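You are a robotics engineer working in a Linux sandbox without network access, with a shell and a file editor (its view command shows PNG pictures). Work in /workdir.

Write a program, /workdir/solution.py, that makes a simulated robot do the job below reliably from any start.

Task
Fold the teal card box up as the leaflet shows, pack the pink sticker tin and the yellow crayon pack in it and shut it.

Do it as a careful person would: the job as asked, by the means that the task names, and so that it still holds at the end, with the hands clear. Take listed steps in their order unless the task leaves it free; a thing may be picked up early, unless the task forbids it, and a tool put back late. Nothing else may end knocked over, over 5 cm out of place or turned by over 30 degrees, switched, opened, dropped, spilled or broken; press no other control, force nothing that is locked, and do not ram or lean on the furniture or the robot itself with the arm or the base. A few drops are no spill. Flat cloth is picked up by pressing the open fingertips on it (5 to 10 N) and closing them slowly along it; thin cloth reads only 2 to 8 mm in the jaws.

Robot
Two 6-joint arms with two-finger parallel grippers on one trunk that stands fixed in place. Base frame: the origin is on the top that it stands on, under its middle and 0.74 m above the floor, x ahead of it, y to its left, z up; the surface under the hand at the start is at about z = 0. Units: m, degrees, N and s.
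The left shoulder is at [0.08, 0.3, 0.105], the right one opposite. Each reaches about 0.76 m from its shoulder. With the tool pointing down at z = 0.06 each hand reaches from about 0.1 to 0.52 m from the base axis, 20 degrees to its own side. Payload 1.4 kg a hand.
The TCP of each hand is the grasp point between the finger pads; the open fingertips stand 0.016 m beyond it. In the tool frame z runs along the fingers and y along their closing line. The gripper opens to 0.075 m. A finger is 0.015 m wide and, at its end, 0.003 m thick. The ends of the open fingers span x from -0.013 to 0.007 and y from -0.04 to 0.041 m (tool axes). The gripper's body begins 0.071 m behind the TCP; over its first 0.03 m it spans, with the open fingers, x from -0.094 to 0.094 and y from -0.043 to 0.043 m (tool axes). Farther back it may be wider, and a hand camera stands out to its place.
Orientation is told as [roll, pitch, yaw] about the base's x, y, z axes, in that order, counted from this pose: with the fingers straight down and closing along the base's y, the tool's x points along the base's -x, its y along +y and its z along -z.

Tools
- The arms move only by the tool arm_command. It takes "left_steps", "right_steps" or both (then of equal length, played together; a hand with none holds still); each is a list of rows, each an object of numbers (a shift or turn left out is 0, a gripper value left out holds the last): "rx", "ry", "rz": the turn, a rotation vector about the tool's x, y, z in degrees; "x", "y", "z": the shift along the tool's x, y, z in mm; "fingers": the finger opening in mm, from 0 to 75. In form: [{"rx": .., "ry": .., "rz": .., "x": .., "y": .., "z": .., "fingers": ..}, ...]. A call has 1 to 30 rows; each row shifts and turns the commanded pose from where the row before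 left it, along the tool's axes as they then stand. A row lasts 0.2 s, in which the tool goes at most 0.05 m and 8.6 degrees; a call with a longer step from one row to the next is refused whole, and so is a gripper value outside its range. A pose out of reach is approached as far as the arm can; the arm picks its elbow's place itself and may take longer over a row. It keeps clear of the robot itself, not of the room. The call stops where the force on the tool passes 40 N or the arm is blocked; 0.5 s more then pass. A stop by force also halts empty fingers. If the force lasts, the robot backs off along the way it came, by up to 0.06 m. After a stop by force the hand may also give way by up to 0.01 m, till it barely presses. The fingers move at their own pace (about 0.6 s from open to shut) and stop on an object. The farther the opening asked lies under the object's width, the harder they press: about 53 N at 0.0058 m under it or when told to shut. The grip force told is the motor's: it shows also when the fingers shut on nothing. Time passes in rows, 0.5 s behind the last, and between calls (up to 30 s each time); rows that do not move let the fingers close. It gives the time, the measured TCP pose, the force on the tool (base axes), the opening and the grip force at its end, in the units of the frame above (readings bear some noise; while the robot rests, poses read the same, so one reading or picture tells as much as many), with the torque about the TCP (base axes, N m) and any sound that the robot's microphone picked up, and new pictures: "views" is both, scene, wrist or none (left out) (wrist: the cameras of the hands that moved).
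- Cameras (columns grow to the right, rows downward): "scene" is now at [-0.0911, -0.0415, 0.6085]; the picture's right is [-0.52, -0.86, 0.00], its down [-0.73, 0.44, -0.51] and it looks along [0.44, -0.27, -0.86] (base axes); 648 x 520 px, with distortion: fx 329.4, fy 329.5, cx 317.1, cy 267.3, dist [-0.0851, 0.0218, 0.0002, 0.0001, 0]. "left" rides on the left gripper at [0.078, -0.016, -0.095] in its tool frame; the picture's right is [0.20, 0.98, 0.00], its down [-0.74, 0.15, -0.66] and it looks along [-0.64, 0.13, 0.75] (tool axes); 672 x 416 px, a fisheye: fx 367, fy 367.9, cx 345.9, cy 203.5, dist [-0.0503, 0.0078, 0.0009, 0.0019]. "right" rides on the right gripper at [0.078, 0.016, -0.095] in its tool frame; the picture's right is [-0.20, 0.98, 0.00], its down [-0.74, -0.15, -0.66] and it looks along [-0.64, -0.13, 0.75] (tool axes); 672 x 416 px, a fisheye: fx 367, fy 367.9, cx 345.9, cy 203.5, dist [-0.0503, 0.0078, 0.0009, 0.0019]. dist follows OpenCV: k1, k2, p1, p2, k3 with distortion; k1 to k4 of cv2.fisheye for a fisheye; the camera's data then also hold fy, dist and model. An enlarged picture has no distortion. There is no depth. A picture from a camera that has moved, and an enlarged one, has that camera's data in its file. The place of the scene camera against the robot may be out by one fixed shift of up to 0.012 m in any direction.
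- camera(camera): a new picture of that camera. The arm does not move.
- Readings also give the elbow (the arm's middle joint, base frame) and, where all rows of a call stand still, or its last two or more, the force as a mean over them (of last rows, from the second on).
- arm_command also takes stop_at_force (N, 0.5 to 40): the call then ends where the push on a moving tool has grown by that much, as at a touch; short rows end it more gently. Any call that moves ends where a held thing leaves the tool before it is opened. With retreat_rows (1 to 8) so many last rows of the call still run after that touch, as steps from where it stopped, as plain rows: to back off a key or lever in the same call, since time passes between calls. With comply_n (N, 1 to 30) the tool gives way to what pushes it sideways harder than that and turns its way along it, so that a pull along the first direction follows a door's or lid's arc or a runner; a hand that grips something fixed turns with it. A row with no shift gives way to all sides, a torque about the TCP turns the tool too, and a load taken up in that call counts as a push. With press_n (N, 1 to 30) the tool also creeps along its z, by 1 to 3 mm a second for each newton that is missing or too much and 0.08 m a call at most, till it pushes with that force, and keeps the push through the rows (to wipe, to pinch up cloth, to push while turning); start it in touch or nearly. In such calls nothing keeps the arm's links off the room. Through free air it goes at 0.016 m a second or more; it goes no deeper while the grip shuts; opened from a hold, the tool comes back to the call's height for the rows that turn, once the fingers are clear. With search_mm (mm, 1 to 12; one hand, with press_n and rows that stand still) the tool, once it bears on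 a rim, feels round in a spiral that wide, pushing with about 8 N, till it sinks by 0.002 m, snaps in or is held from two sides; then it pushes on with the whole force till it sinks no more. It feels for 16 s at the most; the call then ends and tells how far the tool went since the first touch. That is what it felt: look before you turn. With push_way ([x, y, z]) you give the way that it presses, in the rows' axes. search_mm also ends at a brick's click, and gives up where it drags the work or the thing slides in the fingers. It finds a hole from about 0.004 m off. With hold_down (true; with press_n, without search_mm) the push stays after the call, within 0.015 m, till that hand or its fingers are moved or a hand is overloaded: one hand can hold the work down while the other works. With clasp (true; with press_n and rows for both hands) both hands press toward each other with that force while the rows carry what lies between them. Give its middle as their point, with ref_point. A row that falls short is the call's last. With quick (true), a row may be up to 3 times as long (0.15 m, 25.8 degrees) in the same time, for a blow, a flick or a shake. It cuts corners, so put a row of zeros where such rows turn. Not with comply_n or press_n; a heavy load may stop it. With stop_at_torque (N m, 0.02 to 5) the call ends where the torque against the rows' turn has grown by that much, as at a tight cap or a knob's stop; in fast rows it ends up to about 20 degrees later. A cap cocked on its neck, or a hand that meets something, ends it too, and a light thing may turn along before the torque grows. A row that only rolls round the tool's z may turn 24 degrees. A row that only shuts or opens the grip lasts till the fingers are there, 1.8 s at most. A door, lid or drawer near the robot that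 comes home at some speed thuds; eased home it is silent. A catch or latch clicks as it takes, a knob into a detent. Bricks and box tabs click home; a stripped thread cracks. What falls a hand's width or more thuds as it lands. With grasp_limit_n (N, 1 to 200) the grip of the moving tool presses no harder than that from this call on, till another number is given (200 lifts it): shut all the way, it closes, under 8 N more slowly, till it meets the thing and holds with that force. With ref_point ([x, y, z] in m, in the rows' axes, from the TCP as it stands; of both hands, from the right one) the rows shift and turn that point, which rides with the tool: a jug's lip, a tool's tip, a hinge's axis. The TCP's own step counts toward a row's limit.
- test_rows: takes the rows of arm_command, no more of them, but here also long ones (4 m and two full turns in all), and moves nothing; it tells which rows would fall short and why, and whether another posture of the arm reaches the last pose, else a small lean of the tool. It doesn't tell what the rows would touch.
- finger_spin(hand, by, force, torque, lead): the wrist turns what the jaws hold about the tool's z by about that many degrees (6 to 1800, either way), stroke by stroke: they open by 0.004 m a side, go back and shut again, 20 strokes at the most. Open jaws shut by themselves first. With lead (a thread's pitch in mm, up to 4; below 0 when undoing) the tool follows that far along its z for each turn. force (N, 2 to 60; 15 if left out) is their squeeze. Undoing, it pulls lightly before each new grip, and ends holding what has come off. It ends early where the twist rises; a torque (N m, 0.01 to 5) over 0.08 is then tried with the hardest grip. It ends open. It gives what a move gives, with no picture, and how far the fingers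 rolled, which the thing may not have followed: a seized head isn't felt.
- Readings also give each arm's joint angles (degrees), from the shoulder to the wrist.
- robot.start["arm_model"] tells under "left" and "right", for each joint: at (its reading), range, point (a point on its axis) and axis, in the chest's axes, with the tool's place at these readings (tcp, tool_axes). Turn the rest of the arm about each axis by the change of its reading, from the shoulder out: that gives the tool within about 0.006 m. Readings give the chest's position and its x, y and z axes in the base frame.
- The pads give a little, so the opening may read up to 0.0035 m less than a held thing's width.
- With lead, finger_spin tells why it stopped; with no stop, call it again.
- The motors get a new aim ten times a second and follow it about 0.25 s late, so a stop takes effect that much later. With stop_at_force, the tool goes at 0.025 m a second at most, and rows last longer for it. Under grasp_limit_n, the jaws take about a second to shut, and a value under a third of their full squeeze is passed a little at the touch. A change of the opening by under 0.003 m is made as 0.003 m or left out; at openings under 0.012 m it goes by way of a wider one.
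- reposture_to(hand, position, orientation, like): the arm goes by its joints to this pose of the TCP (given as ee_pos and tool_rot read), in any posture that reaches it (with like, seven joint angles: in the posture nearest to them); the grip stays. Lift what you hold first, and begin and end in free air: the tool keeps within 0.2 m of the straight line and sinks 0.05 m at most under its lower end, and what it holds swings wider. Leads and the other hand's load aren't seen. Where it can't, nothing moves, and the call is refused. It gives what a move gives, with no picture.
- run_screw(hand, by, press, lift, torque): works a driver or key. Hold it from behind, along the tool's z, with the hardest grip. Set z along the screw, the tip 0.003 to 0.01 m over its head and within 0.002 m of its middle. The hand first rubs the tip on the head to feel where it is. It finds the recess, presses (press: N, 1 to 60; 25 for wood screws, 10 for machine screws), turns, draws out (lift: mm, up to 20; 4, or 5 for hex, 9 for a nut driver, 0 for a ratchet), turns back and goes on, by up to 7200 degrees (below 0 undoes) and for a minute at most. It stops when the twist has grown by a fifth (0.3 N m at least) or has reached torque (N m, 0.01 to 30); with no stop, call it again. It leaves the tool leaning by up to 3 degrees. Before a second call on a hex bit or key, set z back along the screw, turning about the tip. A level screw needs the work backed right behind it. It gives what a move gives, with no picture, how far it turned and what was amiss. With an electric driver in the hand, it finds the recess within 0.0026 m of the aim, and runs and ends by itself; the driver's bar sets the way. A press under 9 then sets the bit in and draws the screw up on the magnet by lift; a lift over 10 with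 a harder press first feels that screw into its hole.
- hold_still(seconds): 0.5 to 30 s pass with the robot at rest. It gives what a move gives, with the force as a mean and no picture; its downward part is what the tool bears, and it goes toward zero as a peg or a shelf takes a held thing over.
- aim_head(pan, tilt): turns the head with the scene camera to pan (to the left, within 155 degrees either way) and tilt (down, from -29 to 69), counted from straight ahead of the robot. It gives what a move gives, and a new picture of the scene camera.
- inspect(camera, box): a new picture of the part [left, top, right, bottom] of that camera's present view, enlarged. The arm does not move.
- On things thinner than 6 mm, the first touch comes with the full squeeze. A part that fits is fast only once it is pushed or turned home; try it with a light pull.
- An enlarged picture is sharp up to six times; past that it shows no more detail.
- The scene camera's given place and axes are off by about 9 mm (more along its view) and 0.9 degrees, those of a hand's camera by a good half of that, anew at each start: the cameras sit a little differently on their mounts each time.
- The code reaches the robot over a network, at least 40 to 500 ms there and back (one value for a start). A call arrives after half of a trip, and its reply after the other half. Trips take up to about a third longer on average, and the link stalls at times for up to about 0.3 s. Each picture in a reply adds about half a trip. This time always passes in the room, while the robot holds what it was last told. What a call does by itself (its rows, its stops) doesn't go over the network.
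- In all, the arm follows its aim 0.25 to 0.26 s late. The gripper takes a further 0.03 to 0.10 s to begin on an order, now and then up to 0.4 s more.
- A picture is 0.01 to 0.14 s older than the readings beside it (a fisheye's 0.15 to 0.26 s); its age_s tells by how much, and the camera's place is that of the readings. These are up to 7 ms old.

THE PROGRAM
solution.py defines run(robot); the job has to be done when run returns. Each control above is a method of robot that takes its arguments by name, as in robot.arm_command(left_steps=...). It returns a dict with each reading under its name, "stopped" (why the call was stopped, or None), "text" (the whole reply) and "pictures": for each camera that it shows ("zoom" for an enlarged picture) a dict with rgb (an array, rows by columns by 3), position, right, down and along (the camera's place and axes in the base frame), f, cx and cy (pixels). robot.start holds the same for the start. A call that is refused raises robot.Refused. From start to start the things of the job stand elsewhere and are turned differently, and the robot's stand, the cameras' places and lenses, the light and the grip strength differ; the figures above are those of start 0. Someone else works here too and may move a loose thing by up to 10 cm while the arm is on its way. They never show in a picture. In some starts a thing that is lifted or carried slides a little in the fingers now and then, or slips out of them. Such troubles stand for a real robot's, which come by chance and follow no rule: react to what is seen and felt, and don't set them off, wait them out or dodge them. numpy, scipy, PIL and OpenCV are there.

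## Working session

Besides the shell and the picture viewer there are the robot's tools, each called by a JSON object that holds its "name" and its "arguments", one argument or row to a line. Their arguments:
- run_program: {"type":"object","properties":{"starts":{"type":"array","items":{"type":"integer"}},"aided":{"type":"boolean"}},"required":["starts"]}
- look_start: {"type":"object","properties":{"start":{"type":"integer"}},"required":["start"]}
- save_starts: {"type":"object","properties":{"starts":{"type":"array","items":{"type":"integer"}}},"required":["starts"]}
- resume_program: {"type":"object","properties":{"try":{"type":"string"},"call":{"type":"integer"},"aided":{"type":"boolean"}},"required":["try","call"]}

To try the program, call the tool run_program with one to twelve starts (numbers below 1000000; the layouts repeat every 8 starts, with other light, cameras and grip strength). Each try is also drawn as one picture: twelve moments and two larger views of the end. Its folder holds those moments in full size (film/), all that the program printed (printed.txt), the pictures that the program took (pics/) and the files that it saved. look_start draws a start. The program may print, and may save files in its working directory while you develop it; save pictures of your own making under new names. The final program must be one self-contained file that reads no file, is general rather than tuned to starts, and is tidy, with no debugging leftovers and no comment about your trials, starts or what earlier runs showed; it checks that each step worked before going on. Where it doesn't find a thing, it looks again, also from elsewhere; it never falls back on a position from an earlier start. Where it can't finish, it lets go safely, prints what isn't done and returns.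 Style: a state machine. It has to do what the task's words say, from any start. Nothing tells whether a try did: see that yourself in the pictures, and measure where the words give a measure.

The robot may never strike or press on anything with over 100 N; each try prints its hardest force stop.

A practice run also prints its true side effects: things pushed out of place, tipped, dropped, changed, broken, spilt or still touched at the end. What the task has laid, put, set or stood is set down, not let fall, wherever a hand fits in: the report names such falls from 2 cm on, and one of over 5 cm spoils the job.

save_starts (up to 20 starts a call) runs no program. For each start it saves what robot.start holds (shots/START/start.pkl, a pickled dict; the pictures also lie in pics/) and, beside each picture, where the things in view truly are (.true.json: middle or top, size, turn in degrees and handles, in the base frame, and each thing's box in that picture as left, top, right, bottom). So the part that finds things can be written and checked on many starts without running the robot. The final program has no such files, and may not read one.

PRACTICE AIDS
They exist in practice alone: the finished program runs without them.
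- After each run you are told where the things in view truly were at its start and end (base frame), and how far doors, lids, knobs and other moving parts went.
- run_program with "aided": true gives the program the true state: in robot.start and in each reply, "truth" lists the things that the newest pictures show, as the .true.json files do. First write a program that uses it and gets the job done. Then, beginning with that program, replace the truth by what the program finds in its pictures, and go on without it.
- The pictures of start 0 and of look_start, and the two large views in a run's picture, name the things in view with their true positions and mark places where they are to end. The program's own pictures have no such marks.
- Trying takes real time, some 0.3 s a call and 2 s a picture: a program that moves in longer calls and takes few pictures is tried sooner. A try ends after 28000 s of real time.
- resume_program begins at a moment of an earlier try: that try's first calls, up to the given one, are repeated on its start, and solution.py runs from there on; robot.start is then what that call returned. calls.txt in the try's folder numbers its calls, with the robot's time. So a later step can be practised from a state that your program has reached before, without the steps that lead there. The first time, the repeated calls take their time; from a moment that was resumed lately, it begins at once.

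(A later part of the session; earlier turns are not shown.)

```bash
cd /workdir; grep -n "item\|HITCH\|SLIDE\|-- Slide\|locate" runs/099_start73/out.txt | cut -c1-220 | head -60; echo; grep -n "mount" runs/099_start*/out.txt | cut -c1-170 | awk -F: '!s[$1 $3]++' | head -40
```

```text
6:   locate pink sticker tin (array([  48.8, -156. ,  161.1]), np.float64(0.9)) [0.04, -0.155, 0.009] -18.0
7:   locate yellow crayon pack (array([ 313.1, -129.2,   33.5]), np.float64(1.1)) [0.303, -0.127, 0.008] 34.0
8:SLIDE yellow crayon pack [ 313.1 -129.2   33.5] [   0. -240.    0.] 11.5 1.2
9:-- Slide yellow crayon pack 14.7 right  call 39
10:   item (array([ 308.7, -130. ,   33.4]), np.float64(10.304116272514477)) [ 313.1 -129.2   33.5] [0.303, -0.127, 0.008] 34.0
12:   locate pink sticker tin (array([  48.9, -156. ,  161. ]), np.float64(1.0)) [0.04, -0.155, 0.009] -18.0
13:   locate yellow crayon pack (array([ 316.6, -372.6,   32.5]), np.float64(1.3)) [0.307, -0.37, 0.008] 34.0
14:SLIDE pink sticker tin [  48.9 -156.   161. ] [ 180. -120.    0.] 48.0 5.3
15:-- Slide pink sticker tin 5.4 left  call 52
16:   item (array([  47.8, -178.5,  159.8]), np.float64(4.9887410483180075)) [  48.9 -156.   161. ] [0.04, -0.155, 0.009] -18.0
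17:HITCH make_room the pink sticker tin has been moved
19:   locate pink sticker tin (array([  48.9, -156. ,  161.1]), np.float64(0.9)) [0.04, -0.155, 0.009] -18.0
20:   locate yellow crayon pack (array([ 316.6, -372.6,   32.5]), np.float64(1.3)) [0.307, -0.37, 0.008] 34.0
21:SLIDE pink sticker tin [  48.9 -156.   161.1] [ 180. -120.    0.] 48.0 5.3
22:-- Slide pink sticker tin 5.4 left  call 61
23:   item (array([  47.6, -178.6,  159.9]), np.float64(4.84735097645792)) [  48.9 -156.   161.1] [0.04, -0.155, 0.009] -18.0
24:HITCH make_room the pink sticker tin has been moved
26:   locate pink sticker tin (array([  48.8, -156. ,  161.1]), np.float64(0.9)) [0.04, -0.155, 0.009] -18.0
27:   locate yellow crayon pack (array([ 316.9, -372.7,   32.3]), np.float64(0.6)) [0.307, -0.37, 0.008] 34.0
28:SLIDE pink sticker tin [  48.8 -156.   161.1] [ 180. -120.    0.] 48.0 5.3
29:-- Slide pink sticker tin 4.5 left  call 70
30:   item (array([  47.8, -178.9,  160.2]), np.float64(5.153316196489856)) [  48.8 -156.   161.1] [0.04, -0.155, 0.009] -18.0
31:HITCH make_room the pink sticker tin has been moved
33:   locate pink sticker tin (array([  48.9, -156. ,  161.1]), np.float64(0.9)) [0.04, -0.155, 0.009] -18.0
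34:   locate yellow crayon pack (array([ 316.6, -372.6,   32.5]), np.float64(1.3)) [0.307, -0.37, 0.008] 34.0
35:SLIDE pink sticker tin [  48.9 -156.   161.1] [ 180. -120.    0.] 48.0 5.3
36:-- Slide pink sticker tin 3.7 left  call 79
37:   item (array([  47.5, -178.7,  159.7]), np.float64(4.88098117173887)) [  48.9 -156.   161.1] [0.04, -0.155, 0.009] -18.0
38:HITCH make_room the pink sticker tin has been moved
40:   locate pink sticker tin (array([  48.8, -156. ,  161.1]), np.float64(0.9)) [0.04, -0.155, 0.009] -18.0
41:   locate yellow crayon pack (array([ 316.6, -372.6,   32.5]), np.float64(1.3)) [0.307, -0.37, 0.008] 34.0
42:SLIDE pink sticker tin [  48.8 -156.   161.1] [ 180. -120.    0.] 48.0 5.3
43:-- Slide pink sticker tin 1.2 right  call 88
44:   item (array([  45.1, -157.5,  161.5]), np.float64(10.443003315435824)) [  48.8 -156.   161.1] [0.04, -0.155, 0.009] -18.0
46:   locate pink sticker tin (array([ 102.2, -180.3,  146.9]), np.float64(1.4)) [0.093, -0.179, 0.009] -33.0
47:   locate yellow crayon pack (array([ 316.6, -372.6,   32.5]), np.float64(1.3)) [0.307, -0.37, 0.008] 34.0
48:SLIDE pink sticker tin [ 102.2 -180.3  146.9] [ 120. -120.    0.] 49.2 3.8
49:-- Slide pink sticker tin 5.1 right  call 100
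50:   item (array([  96.7, -180.4,  146.3]), np.float64(10.377518281437059)) [ 102.2 -180.3  146.9] [0.093, -0.179, 0.009] -33.0
52:   locate pink sticker tin (array([ 132.9, -196.2,  130. ]), np.float64(0.9)) [0.123, -0.195, 0.009] -50.0
53:   locate yellow crayon pack (array([ 316.6, -372.6,   32.5]), np.float64(1.3)) [0.307, -0.37, 0.008] 34.0
54:SLIDE pink sticker tin [ 132.9 -196.2  130. ] [  90. -120.    0.] 46.8 2.9
55:-- Slide pink sticker tin 8.1 right  call 112
56:   item (array([ 126.1, -211.2,   27.9]), np.float64(17.244540871130823)) [ 132.9 -196.2  130. ] [0.123, -0.195, 0.009] -50.0
57:HITCH make_room the pink sticker tin has been moved
59:   locate pink sticker tin (array([ 132.8, -196.2,  130.1]), np.float64(1.0)) [0.123, -0.195, 0.009] -50.0
60:   locate yellow crayon pack (array([ 316.6, -372.6,   32.5]), np.float64(1.3)) [0.307, -0.37, 0.008] 34.0
61:SLIDE pink sticker tin [ 132.8 -196.2  130.1] [  90. -120.    0.] 46.9 2.9
62:-- Slide pink sticker tin 6.3 right  call 121
63:   item (array([ 130.1, -199.5,  130.4]), np.float64(0.2762190212907551)) [ 132.8 -196.2  130.1] [0.123, -0.195, 0.009] -50.0
65:   locate pink sticker tin (array([ 217.8, -326.9,  129.6]), np.float64(1.3)) [0.21, -0.325, 0.009] -50.0
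66:   locate yellow crayon pack (array([ 316.6, -372.6,   32.5]), np.float64(1.3)) [0.307, -0.37, 0.008] 34.0
288:   locate pink sticker tin (array([ 217.8, -326.9,  129.6]), np.float64(1.3)) [0.21, -0.325, 0.009] -50.0
290:   item (array([ 213.1, -324.3,  128.1]), np.float64(8.882956287702566)) [ 217.8 -326.9  129.6] [0.21, -0.325, 0.009] -50.0
297:   locate pink sticker tin (array([ 381.8, -205. ,  140.4]), np.float64(1.5)) [0.37, -0.2, 0.012] -39.0
298:   locate yellow crayon pack (array([ 316.6, -372.6,   32.5]), np.float64(1.3)) [0.307, -0.37, 0.008] 34.0
300:   item (array([ 311.5, -372.5,   33.5]), np.float64(10.237915327577443)) [ 316.6 -372.6   32.5] [0.307, -0.37, 0.008] 34.0
306:   locate yellow crayon pack (array([ 428.7, -143.5,  139.1]), np.float64(1.6)) [0.412, -0.138, 0.011] 140.0

runs/099_start64/out.txt:1:mount left [-1.  -1.   4.9] [ 0.1 -0.2 -0.1  0.2]
runs/099_start64/out.txt:3:mount right [-1.4  6.2 -9.3] [-0.2 -0.4  0.2  0.4]
runs/099_start66/out.txt:1:mount left [1.5 0.2 6.2] [ 0.1  0.  -0.  -0. ]
runs/099_start66/out.txt:2:mount right [-2.2 -2.1  2.6] [ 0. -0. -0. -0.]
runs/099_start68/out.txt:1:mount left [ -0.2   2.3 -15. ] [-0.2 -0.   0.2  0. ]
runs/099_start68/out.txt:2:mount right [ 0.1 -0.7  0.8] [-0.  -0.1  0.   0.1]
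runs/099_start69/out.txt:1:mount left [-2.4  0.7  1.2] [ 0.  -0.1 -0.   0.1]
runs/099_start69/out.txt:2:mount right [4.6 2.  2.5] [ 0.  -0.1  0.   0.1]
runs/099_start70/out.txt:1:mount left [ 3.  -0.6 -9.9] [-0.1  0.2  0.2 -0.2]
runs/099_start70/out.txt:2:mount right [0.1 2.7 6. ] [ 0.  -0.  -0.   0.1]
runs/099_start72/out.txt:2:mount left [11.3  0.9  5.5] [ 0.   0.3  0.  -0.3]
runs/099_start72/out.txt:3:mount right [5.8 3.1 1.2] [ 0.   0.1  0.  -0.1]
runs/099_start73/out.txt:1:mount left [-3.1  4.2  5. ] [ 0.   0.1 -0.  -0.1]
runs/099_start73/out.txt:2:mount right [-2.3  7.8  7.3] [ 0.  -0.  -0.1  0.1]
runs/099_start74/out.txt:1:mount left [ 4.2  3.8 -6.6] [-0.  -0.3  0.   0.3]
runs/099_start74/out.txt:2:mount right [-0.9  4.9 19.2] [ 0.1 -0.1 -0.3  0.1]
runs/099_start74/out.txt:4:mount left [-0.  0.  0.] [ 0.  -0.1 -0.   0.1]
runs/099_start74/out.txt:5:mount right [-0.9  4.8 19.2] [ 0.1 -0.2 -0.2  0.2]
runs/099_start74/out.txt:7:mount left [ 0.   0.  -0.2] [ 0. -0. -0.  0.]
runs/099_start74/out.txt:8:mount right [-0.9  4.9 19.2] [ 0.1 -0.1 -0.4  0.1]
runs/099_start74/out.txt:10:mount left [-0.  -0.   0.1] [ 0. -0. -0.  0.]
runs/099_start74/out.txt:13:mount left [ 0.  0. -0.] [ 0. -0. -0.  0.]
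runs/099_start74/out.txt:16:mount left [ 0. -0.  0.] [ 0.  0.  0. -0.]
runs/099_start74/out.txt:17:mount right [-0.9  4.8 19.3] [ 0.1 -0.2 -0.3  0.2]
runs/099_start74/out.txt:19:mount left [-0.   0.  -0.1] [-0.  0.  0. -0.]
runs/099_start74/out.txt:23:mount right [-0.9  4.9 19.3] [ 0.1 -0.1 -0.4  0.1]
runs/099_start74/out.txt:25:mount left [ 0.  0. -0.] [-0.  0.  0. -0.]
runs/099_start74/out.txt:26:mount right [-0.9  4.8 19.3] [ 0.1 -0.2 -0.2  0.2]
runs/099_start74/out.txt:28:mount left [-0. -0.  0.] [ 0. -0. -0.  0.]
runs/099_start74/out.txt:37:mount left [-0.  0. -0.] [-0. -0.  0.  0.]
runs/099_start74/out.txt:40:mount left [ 0. -0.  0.] [ 0.  0. -0. -0.]
runs/099_start74/out.txt:43:mount left [ 0. -0.  0.] [ 0. -0. -0.  0.]
runs/099_start74/out.txt:44:mount right [-0.9  4.8 19.3] [ 0.1 -0.1 -0.4  0.1]
runs/099_start74/out.txt:55:mount left [ 0.  -0.  -0.2] [ 0. -0. -0.  0.]
runs/099_start74/out.txt:58:mount left [-0.   0.   0.2] [-0.  0.  0. -0.]
runs/099_start74/out.txt:61:mount left [ 0.   0.  -0.2] [-0.  0.  0. -0.]
runs/099_start75/out.txt:1:mount left [-1.8 -4.4  6. ] [ 0.   0.3  0.  -0.3]
runs/099_start75/out.txt:2:mount right [-3.4  7.4  8.4] [-0.  -0.4 -0.   0.4]
runs/099_start76/out.txt:1:mount left [2.6 1.5 2. ] [ 0.   0.1  0.  -0.1]
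runs/099_start76/out.txt:2:mount right [5.4 6.6 0.7] [-0.  -0.1  0.   0.1]
```

```bash
cd /workdir; n=$(grep -n "PushLid" runs/099_start68/out.txt | head -1 | cut -d: -f1); sed -n "$((n-30)),$((n+22))p" runs/099_start68/out.txt | cut -c1-230; echo; for f in runs/09[4-9]_start*/out.txt; do grep -A4 -- "-- \(PushLid\|TuckFlap\)" $f | grep "hold" | head -3 | sed "s|^|$(basename $(dirname $f)) |" | cut -c1-170; done
```

```text
   look 374 0.92 at [ 345. -172.   68.] err [11.4 -2.  -0.3] wt+8 iw-7 | rbe=79 wt=82 iw=97 l=5 rlw=91 | STATE 636 35m
MOVE [ 362.4 -171.9   78.6] 2.7
-- Carry lid 20.0 right  call 636
   register right 149 0.77 [-2.8 -1.5  0.9]
   gripped r tip [83.   0.4 34. ] lag [0.6 0.6 0.5] F [-1.6  0.3  0.4] gap 2.4 box 347 -163 67 0 
   look 428 0.91 at [ 353. -162.   77.] err [11.  -2.8 -0.3] wt+8 iw-7 |  | STATE 646 36m
-- LiftLid lid 4.9 left (1, 85, 0, 16, -1) [-55.   0.] call 646
   hold r tip [-53.    0.7   2.1] lag [1.  0.8 0. ] F [ 2.3  0.1 18.5] gap 0.0 box 353 -163 77 0 
   gripped l tip [ 87.4 221.3  39.7] lag [-1.   0.5  1.2] F [1.3 0.7 0. ] gap 2.6 box 353 -163 77 0 
   up l tip [ 93.6 128.6 132.9] lag [15.8 16.7 -3.6] F [ 5.3  8.1 -6.6] gap 3.6 box 360 -164 73 0 rbe=88 rlw=79 bw=64 l=-10 iw=99 wt=80
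   bent l tip [ 93.4 156.4 106.1] lag [16.5 19.9  1. ] F [1.8 1.  5.3] gap 3.6 box 360 -165 73 0 rbe=88 rlw=78 bw=27 l=28 iw=99 wt=80
   back l tip [ 87.1 180.   98.2] lag [ 0.7  5.2 -0.4] F [ 3.5  2.8 -3.1] gap 3.6 box 356 -167 75 0 rbe=88 rlw=94 bw=32 iw=99 wt=80
   look 403 0.88 at [ 356. -167.   75.] err [10.9 -2.4 -0.2] wt+10 iw-9 bw-8 l+10 | rbe=88 bw=20 rlw=94 | STATE 664 37m
MOVE [ 326.7 -117.6   79.8] 4.4
-- Carry lid 20.0 right  call 664
   register right 150 0.77 [-2.2 -2.2 -0.3]
   gripped r tip [83.2  0.6 33.4] lag [-0.3  0.3 -0.1] F [-0.7  0.4  0.2] gap 2.4 box 357 -159 74 0 
   look 361 0.88 at [ 317. -109.   79.] err [11.2 -1.6 -0.5] wt+10 iw-9 bw-3 l+6 |  | STATE 674 37m
-- LiftLid lid 8.3 right (-1, 85, 0, 8, -1) [0. 0.] call 674
   hold l tip [-1.3  1.7  1.4] lag [-1.3  1.8  0.1] F [ 3.4  1.3 15.9] gap 0.0 box 317 -109 79 0 
   gripped r tip [-87.5 195.7  78.4] lag [ 0.8  0.3 -0.3] F [-1.2 -0.3 -0.2] gap 2.6 box 316 -109 79 0 llw=90
   up r tip [-91.9 114.3 132.4] lag [-7.6  8.8 -0.9] F [-0.2  2.1 -5.6] gap 3.4 box 317 -110 80 0 bw=65 l=-4 llw=86
   bent r tip [-91.3 138.4 106.4] lag [-7.4 14.   1.6] F [-0.2  1.1  5.7] gap 3.4 box 317 -110 80 0 bw=27 l=35 llw=85
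   back r tip [-86.3 171.4  98.4] lag [-0.8  2.7 -0.2] F [ 0.3 -0.2  0.9] gap 3.4 box 317 -110 80 0 bw=28 l=11
   look 383 0.89 at [ 317. -110.   80.] err [11.7 -2.3 -0.7] wt+10 iw-9 bw-3 l+4 | bw=24 l=11 | STATE 693 38m
MOVE [ 304.1 -147.1   10.6] 3.6
-- Carry lid 20.0 right  call 693
   register right 158 0.83 [-9.6 -0.   5. ]
   gripped r tip [86.5  1.  32.7] lag [-0.7  0.3 -0.8] F [0.3 0.4 1. ] gap 2.4 box 314 -105 77 1 
   look 482 0.95 at [ 307. -132.    8.] err [11.6 -2.7 -0.3] wt+10 iw-9 |  | STATE 703 39m
-- PushLid lid 4.4 left (0, np.float64(124.0), 75, 0, 1) [  0. -77.] call 703
   hold r tip [ -3.6 -70.1  53.3] lag [-3.6  6.9  0.3] F [-0.3 -0.1  5.4] gap 0.0 box 307 -132 8 0 
   pushed l tip [ -5.  227.3 163.2] lag [-2.9  0.4  3. ] F [-0.8  4.  -0.4] gap 0.0 box 366 -335 16 8 rbe=84 bw=31 l=25 lf=70
   unsure 309 0.08
   unsure 273 0.17
   unsure 506 0.63
   unsure 506 0.63
   unsure 506 0.63
   no way left [105.7  89.1 254.2 390.9 227.8 177.6 117.8 147.  234.1 106.9 239.4 117.7 236.4 231.1 230.5 112.7  -5.5  -2.9  94.5 -14.7  63.   39.9  23.8 102.2]
HITCH raise_back_wall no clear way for the left arm
   unsure 288 0.2
   unsure 300 0.23
   unsure 505 0.63
   unsure 505 0.63
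   unsure 505 0.63
   unsure 505 0.63
   look 505 0.63 at [ 369. -338.   18.] err [ 21.1 -14.2  -1.3] rbe-61 lbe-128 wt+10 iw-9 bw-27 l+16 llw+4 | rbe=84 | STATE 759 45m
HITCH recover the box is not made out
   unsure 259 0.09
   unsure 355 0.26
   unsure 261 0.38
   unsure 261 0.38
   unsure 261 0.38

095_start56    hold r tip [ -0.5 -77.1  61.9] lag [-2.9  4.3  0.1] F [ 3.5 -2.7 12.9] gap 0.0 box 270 -108 -28 0 
095_start56    hold r tip [  1.6 -77.2  61.8] lag [-3.6  4.6  0.2] F [ 3.2 -3.  13.1] gap 0.0 box 269 -102 -29 0 
095_start57    hold r tip [ -1.  -74.9  60.2] lag [-1.   2.1  0. ] F [ 3.6 -3.8 16.2] gap 0.0 box 342 -135 23 0 
095_start57    hold r tip [ -0.3 -74.8  60.1] lag [-0.3  2.2  0. ] F [ 2.  -3.5 12.5] gap 0.0 box 304 -120 3 0 
095_start58    hold r tip [ -0.6 -74.4  56.7] lag [-0.4  2.6  0.1] F [-1.5 -3.7 10.3] gap 0.0 box 352 -63 22 0 
095_start58    hold r tip [ -0.8 -74.4  56.4] lag [-0.6  2.6  0.1] F [ 3.1 -2.5 12.2] gap 0.0 box 351 -62 22 0 
095_start59    hold r tip [ -1.2 -74.9  58.8] lag [-1.3  2.1  0. ] F [-0.4 -4.2 10.5] gap 0.0 box 353 -134 10 0 
095_start59    hold r tip [ -2.  -74.6  58.7] lag [-2.   2.4  0. ] F [ 0.8 -2.8 11. ] gap 0.0 box 352 -133 10 0 
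095_start60    hold r tip [ -1.3 -75.7  63.5] lag [-2.5  3.2  0.1] F [ 3.6 -2.4 12.3] gap 0.0 box 262 -178 -6 0 
095_start60    hold r tip [ -1.3 -70.2  55.3] lag [-3.7  7.7  0.3] F [1.3 1.1 7.4] gap 0.0 box 260 -177 -7 0 
095_start61    hold r tip [ -1.  -76.3  65.1] lag [3.9 9.9 0.8] F [-3.3 -2.  10.7] gap 0.0 box 236 26 -24 0 
095_start61    hold r tip [ -1.3 -75.8  64.9] lag [3.5 8.2 0.6] F [-3.  -2.5 11.3] gap 0.0 box 242 28 -24 0 
095_start62    hold r tip [  0.4 -77.1  63.6] lag [0.1 8.5 0.3] F [-0.6 -2.4 13.2] gap 0.0 box 168 -54 -29 0 
095_start62    hold r tip [ -0.6 -76.5  65.5] lag [4.2 4.6 0.4] F [-3.2 -2.2 13.7] gap 0.0 box 174 -50 -28 0 
095_start65    hold r tip [ -0.  -74.7  62.1] lag [-4.1  4.7  0. ] F [ 6.6 -2.9 13.5] gap 0.0 box 323 -137 8 0 
095_start67    hold r tip [ -0.9 -77.4  60.1] lag [-1.6  3.5  0.1] F [ 1.  -5.  14.1] gap 0.0 box 237 -91 -10 0 
095_start67    hold r tip [ -0.5 -75.6  60.1] lag [-1.2  5.3  0.1] F [ 1.9 -4.8 15.4] gap 0.0 box 236 -86 -10 0 
095_start71    hold r tip [  1.4 -77.4  60.9] lag [3.7 4.1 0.5] F [-2.1 -3.5 11.2] gap 0.0 box 357 -287 39 0 
095_start71    hold r tip [  1.  -77.2  62.4] lag [4.3 3.5 0.4] F [-4.4 -2.4 11.9] gap 0.0 box 290 -276 5 0 
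095_start79    hold r tip [  0.7 -74.6  62. ] lag [4.4 4.9 0.5] F [-3.2 -2.3 11.1] gap 0.0 box 357 -269 29 0 
095_start79    hold r tip [  0.1 -75.   61.2] lag [0.1 2.  0. ] F [ 3.5 -5.8 16.1] gap 0.0 box 318 -231 15 0 
099_start64    hold r tip [ -0.8 -75.9  59.1] lag [-1.3  5.1  0.1] F [ 1.7 -4.3 14.7] gap 0.0 box 279 -35 -8 0 
099_start64    hold r tip [ -0.5 -75.8  59.2] lag [-0.6  4.1  0.1] F [ 1.1 -3.9 14.8] gap 0.0 box 278 -32 -7 0 
099_start66    hold r tip [  1.8 -72.9  57.8] lag [1.8 4.  0.3] F [-2.5 -1.9  9.6] gap 0.0 box 428 -112 59 0 
099_start66    hold r tip [ -1.5 -74.3  57.9] lag [-1.4  2.7  0. ] F [ 2.1 -4.2 14. ] gap 0.0 box 348 -60 14 0 
099_start68    hold r tip [ -3.6 -70.1  53.3] lag [-3.6  6.9  0.3] F [-0.3 -0.1  5.4] gap 0.0 box 307 -132 8 0 
099_start69    hold r tip [ -1.  -75.9  65.3] lag [4.1 9.4 0.7] F [-1.7 -4.2 12.3] gap 0.0 box 220 -6 -25 0 
099_start69    hold r tip [  0.5 -77.2  65.3] lag [4.4 6.4 0.6] F [-2.3 -3.6 13. ] gap 0.0 box 223 -3 -24 0 
099_start70    hold r tip [ -1.1 -76.4  64.8] lag [ 4.3 10.4  0.5] F [-2.5 -1.4  8.9] gap 0.0 box 216 -36 -19 0 
099_start70    hold r tip [  0.  -78.   61.8] lag [2.9 8.5 0.2] F [-1.1 -3.5 12.6] gap 0.0 box 221 -32 -20 0 
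099_start72    hold r tip [ -2.  -76.6  60.2] lag [0.9 7.6 0.4] F [-1.8 -3.6 12.4] gap 0.0 box 242 -13 -18 0 
099_start72    hold r tip [ -1.6 -73.7  65.1] lag [ 3.3 10.9  0.6] F [-2.3 -2.8 10.5] gap 0.0 box 248 3 -20 0 
099_start73    hold r tip [ -2.2 -76.3  58.9] lag [2.3 4.6 0.1] F [-3.1 -2.5 12.2] gap 0.0 box 394 -169 50 0 
099_start73    hold r tip [ -0.3 -76.7  59.6] lag [-0.4  0.3  0.1] F [-1.1 -3.6 10.6] gap 0.0 box 295 -82 11 0 
099_start75    hold r tip [ -0.4 -76.2  59.4] lag [-0.7  2.8  0. ] F [ 1.  -4.1 12.6] gap 0.0 box 293 -76 -7 0 
099_start75    hold r tip [ -0.9 -77.1  59.3] lag [-1.   0.9  0. ] F [ 2.8 -5.  14. ] gap 0.0 box 293 -75 -7 0 
099_start76    hold r tip [ -1.7 -76.4  63. ] lag [-2.4  4.5  0.2] F [ 2.  -5.2 15.6] gap 0.0 box 195 -81 -10 0 
099_start76    hold r tip [ -1.  -76.2  62.8] lag [-1.5  3.8  0.2] F [ 2.2 -4.7 14.1] gap 0.0 box 195 -78 -10 0 
099_start77    hold r tip [ -2.  -76.2  61.5] lag [-1.3  4.8  0.2] F [-0.1 -4.  11.6] gap 0.0 box 259 -95 -22 0 
099_start77    hold r tip [ -0.3 -67.9  52.9] lag [-1.7  9.1  0.4] F [0.7 0.9 6.7] gap 0.0 box 259 -94 -23 0 
099_start77    hold r tip [  1.8 -76.4  60.8] lag [3.2 7.1 0.5] F [-1.3 -3.1 12. ] gap 0.0 box 252 -57 -22 0 
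099_start87    hold r tip [  1.  -73.9  60.8] lag [1.  3.1 0.2] F [-1.7 -6.  12.9] gap 0.0 box 348 -257 28 0 
099_start87    hold r tip [  0.9 -75.8  60.8] lag [ 1.   1.2 -0. ] F [ 0.3 -3.4 13. ] gap 0.0 box 298 -219 10 0 
```

```bash
cd /workdir; cat dev/truth.py; cat dev/full.py; for s in 64 66 69 70 72 73 75 76 77 87 68; do echo $s $(tail -1 runs/099_start$s/calls.txt | cut -c1-60); done; grep -n "CLEARLY *=\|CHANCE *=" src/*.py; sed -n 1,40p src/a_geom.py
```

```text
np.set_printoptions(precision=1,suppress=True,linewidth=170)
import pickle, time, traceback
OFF={'left':np.array([1.52,0.82,0.05,2.93,0.81,1.5]),'right':np.array([0.27,0.7,-0.1,0.26,-1.92,-1.97])}
TXT=open('out.txt','w'); T0=time.time(); LIMIT=[48]
def P(*a): print(*a,file=TXT,flush=True)
GAUGE=[np.eye(4)]; TRUTH={}; LAST={}; SNAPS=[]; LOOKS=[]
FRESH=set()
def note(r):
    if r.get('pictures'): FRESH.clear(); FRESH.update(t['name'] for t in r.get('truth') or [])
    for t in r.get('truth') or []: TRUTH[t['name']]=t
    for k,v in r.items():
        if 'sound' in k or 'hear' in k or 'micro' in k: P('SOUND',k,v)
_ask=Rig.ask
def ask(s,c,**k):
    r=_ask(s,c,**k); note(r)
    if r.get('stopped') and 'left the tool' not in r['stopped'] or any('out of reach' in k for k in r):
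        P('STOPPED call',s.calls+1,[r[a] for h in HANDS if h+'_steps' in k or 'other arm' in str(r.get('text')) for a in (h+'_joint angles',h+'_ft_force')],[f.name+':%d'%f.lineno for f in traceback.extract_stack() if f.filename.endswith('solution.py') and f.name not in('play','move','ask','ask2','stay')][-2:])
    if r.get('pictures'):
        pics={c:p|dict(rgb=cv2.imencode('.png',p['rgb'],[cv2.IMWRITE_PNG_COMPRESSION,1])[1]) for c,p in r['pictures'].items()}
        with open('snaps2.pkl','ab') as f: pickle.dump((pics,{a:v for a,v in s.reply.items() if a not in('pictures','truth','text','arm_model')}|dict(call=s.calls+1),dict(TRUTH)),f)
    if time.time()-T0>LIMIT[0]*60: LIMIT[0]=1e9; raise Stuck('dev time limit')
    return r
Rig.ask=ask
def true_box():
    t=TRUTH['teal card box']; x,y=np.array(t['centre'][:2])*1000; yaw=t['yaw']
    for n in('lid','back wall'):
        u=TRUTH.get('teal card box '+n)
        if u and 'axis' in u and abs(TRUTH.get('teal card box back wall',{}).get('now',0))<3:
            d=np.array(u['centre'][:2])*1000-[x,y]; y2=math.degrees(math.atan2(-d[0],d[1]))
            if abs(y2-yaw)<0.8: yaw=y2; break
    return Box(planar(x,y,yaw),{n:TRUTH['teal card box '+n]['now'] for n in PANELS if 'teal card box '+n in TRUTH})
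def true_things():
    t=TRUTH.get('card box leaflet',dict(centre=[0.515,-0.027,0.133],yaw=-98)); L=planar(t['centre'][0]*1000,t['centre'][1]*1000,t['yaw'])
    out=[(L@shift(0,-96,0)@spin('x',-22)@shift(0,60,143),np.array([210,60,143.]))]
    for n in('pink sticker tin','yellow crayon pack'):
        if n in TRUTH:
            t=TRUTH[n]; out.append((shift(*np.array(t['centre'])*1000)@spin('z',t['yaw']),np.array(t['size'])*500))
    return out
def show(arm,tag='',frame=None):
    if 'teal card box' not in TRUTH or QUIET[0]: return
    h=arm.hand; r=arm.rig.reply; b=TRUTH['teal card box']; F=inverse(GAUGE[0]@true_box().place if frame is None else frame); N=arm.pose(); A=arm.aim()
    P('  ',tag,h[0],'tip',carry(F@N,[0,0,TIP]),'lag',F[:3,:3]@(carry(N,[0,0,TIP])-carry(A,[0,0,TIP])),'F',F[:3,:3]@r[h+'_ft_force'],'gap %.1f'%arm.gap(),'box',*[int(1000*c) for c in b['centre'][:2]],'%.0f'%b['yaw'],b['tilt'],
        ' '.join('%s=%.0f'%(''.join(w[0] for w in n[14:].split()),t['now']) for n,t in TRUTH.items() if 'now' in t and abs(t['now'])>1.5 and (tag=='SET' or abs(t['now']-LAST.get(n,0))>1.5)))
    if tag=='SET': LAST.update({n:t['now'] for n,t in TRUTH.items() if 'now' in t})
def zoom(rig,pt,w=70):
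    c=rig.ask('camera',camera='scene')['pictures']['scene']; d=np.array(pt)/1000-c['position']
    a,e=(d@c['right'])/(d@c['along']),(d@c['down'])/(d@c['along']); k=c['dist']; r2=a*a+e*e; q=1+k[0]*r2+k[1]*r2*r2
    u=np.clip(c['cx']+c['f']*a*q,w,648-w); v=np.clip(c['cy']+c['f']*e*q,w*.8,520-w*.8)
    rig.ask('inspect',camera='scene',box=[int(u-w),int(v-w*.8),int(u+w),int(v+w*.8)])
def compare(box,tag=''):
    if 'teal card box' not in TRUTH: return
    t=true_box(); GAUGE[0]=box.place@inverse(t.place); ab=lambda n:''.join(w[0] for w in n.split())
    P('  ',tag,'at',unplanar(t.place).round(0),'err',unplanar(box.place)-unplanar(t.place),' '.join('%s%+.0f'%(ab(n),box.folds[n]-t.folds[n]) for n in CREASES if 'teal card box '+n in FRESH and abs(box.folds[n]-t.folds[n])>2.5),'|',
      ' '.join('%s=%.0f'%(ab(n),t.folds[n]) for n in CREASES if abs(t.folds[n]-LAST.get('teal card box '+n,0))>2.5),'| STATE',CALLS[0],'%dm'%((time.time()-T0)/60))
    LAST.update({n:t['now'] for n,t in TRUTH.items() if 'now' in t})
_ask2=Rig.ask
def ask2(s,c,**k):
    r=_ask2(s,c,**k); s.calls+=1; CALLS[0]=s.calls; return r
Rig.ask=ask2; Rig.calls=0
STATE=None; CALLS=[0]; QUIET=[0]
def state(b,tag=''):
    d=dict(head=b.eyes.head_error,mounts=b.eyes.mounts,offsets=b.eyes.offsets,box=(b.box.place,b.box.folds),leaflet=b.leaflet,table=b.table,items=b.items,packed=b.packed,loose=b.loose,calls=b.rig.calls)
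    pickle.dump(d,open('state_%d.pkl'%b.rig.calls,'wb'))
    t=TRUTH.get('card box leaflet')
    if t:
        now=np.r_[np.array(t['centre'][:2])*1000,t['yaw']]
        if np.abs(now-LAST.setdefault('leaflet',now)).max()>1.5: P('LEAFLET MOVED',now-LAST['leaflet']); LAST['leaflet']=now
_look=Bench.look
def look(b,*a,**k): _look(b,*a,**k); state(b)
Bench.look=look
_gr=Job.get_ready
def get_ready(b):
    r=_gr(b); P(*b.eyes.debug); t=TRUTH.get('card box leaflet'); P('leaflet',unplanar(b.leaflet),t and (t['centre'],t['yaw']),'table',unplanar(b.table))
    compare(b.box,'ready'); state(b); return r
Job.get_ready=get_ready
def begin(robot):
    rig=Rig(robot); b=Job(rig); note(robot.start)
    if STATE:
        import base64; d=pickle.loads(base64.b64decode(STATE)); e=b.eyes; e.head_error,e.mounts,e.offsets=d['head'],d['mounts'],d['offsets']; e.forget()
        b.box=Box(*d['box']); b.leaflet,b.table,b.items=d['leaflet'],d['table'] if 'table' in d else planar(310,-60,1),d['items']; e.leaflet=b.leaflet; b.loose=d.get('loose',CREASES); b.packed=d.get('packed',{}); rig.calls=d.get('calls',100); e.scene(); compare(b.box)
    return b
def run(robot):
    try: main(begin(robot))
    except Exception: P(traceback.format_exc())
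    P('END cpu %.0f s'%time.process_time())
    pickle.dump([(c,[(g.place,g.folds) for g in gs],m,l,p) for c,gs,m,l,p in LOOKS],open('looks.pkl','wb'))
SLOW=[0,None]
_play=Arm.play
def play(s,poses,gaps=None,**k):
    n=SLOW[0]
    if not n or len(poses)<=n or 'press_n' in k or SLOW[1]: return _play(s,poses,gaps,**k)
    for i in range(0,len(poses),n):
        _play(s,poses[i:i+n],gaps if np.ndim(gaps)==0 else gaps[i:i+n],**k); show(s,'  .%d'%i)
Arm.play=play
_travel=Arm.travel
def travel(s,*a,**k):
    SLOW[1]='travel'
    try: _travel(s,*a,**k)
    finally: SLOW[1]=None
Arm.travel=travel
def fine(b,tag):
    r=b.rig.reply
    P(tag,' '.join('%s=%.1f'%(''.join(w[0] for w in n[14:].split()),t['now']) for n,t in TRUTH.items() if 'now' in t and abs(t['now'])>1.5),'FL',r['left_ft_force'],'FR',r['right_ft_force'],'gap %.1f %.1f'%(r['left_finger_gap']*1e3,r['right_finger_gap']*1e3),[l for l in r['text'].split('\n') if 'ound' in l or 'click' in l])

def main(b): b.run(b.get_ready)
64 683 1717.0 s inspect
66 785 1970.6 s inspect
69 638 1495.7 s inspect
70 659 1778.8 s inspect
72 643 1730.5 s inspect
73 777 1866.3 s inspect
75 834 2048.0 s inspect
76 707 1862.2 s inspect
77 710 1680.5 s inspect
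87 772 1871.2 s inspect
68 784 2254.9 s arm_command
src/a_geom.py:16:CHANCE = np.random.default_rng(0)
src/c_sight.py:427:CLEARLY = 3.0
import collections
import contextlib
import functools
import itertools
import math
import re

import cv2
import numpy as np
from scipy import optimize
from scipy.spatial import ConvexHull, cKDTree
from scipy.spatial.transform import Rotation

HANDS = ("left", "right")
OTHER = {"left": "right", "right": "left"}
CHANCE = np.random.default_rng(0)


# ---------------------------------------------------------------- frames (4 x 4, mm, degrees)

def shift(x=0.0, y=0.0, z=0.0):
    frame = np.eye(4)
    frame[:3, 3] = x, y, z
    return frame


def spin(axis, angle):
    i, j = {"x": (1, 2), "y": (2, 0), "z": (0, 1)}[axis]
    c, s = math.cos(math.radians(angle)), math.sin(math.radians(angle))
    frame = np.eye(4)
    frame[i, i], frame[i, j], frame[j, i], frame[j, j] = c, -s, s, c
    return frame


def twist(vector):
    """Frame from a rotation vector and a shift."""
    frame = shift(*vector[3:6])
    frame[:3, :3] = cv2.Rodrigues(np.radians(vector[:3]))[0]
    return frame
```

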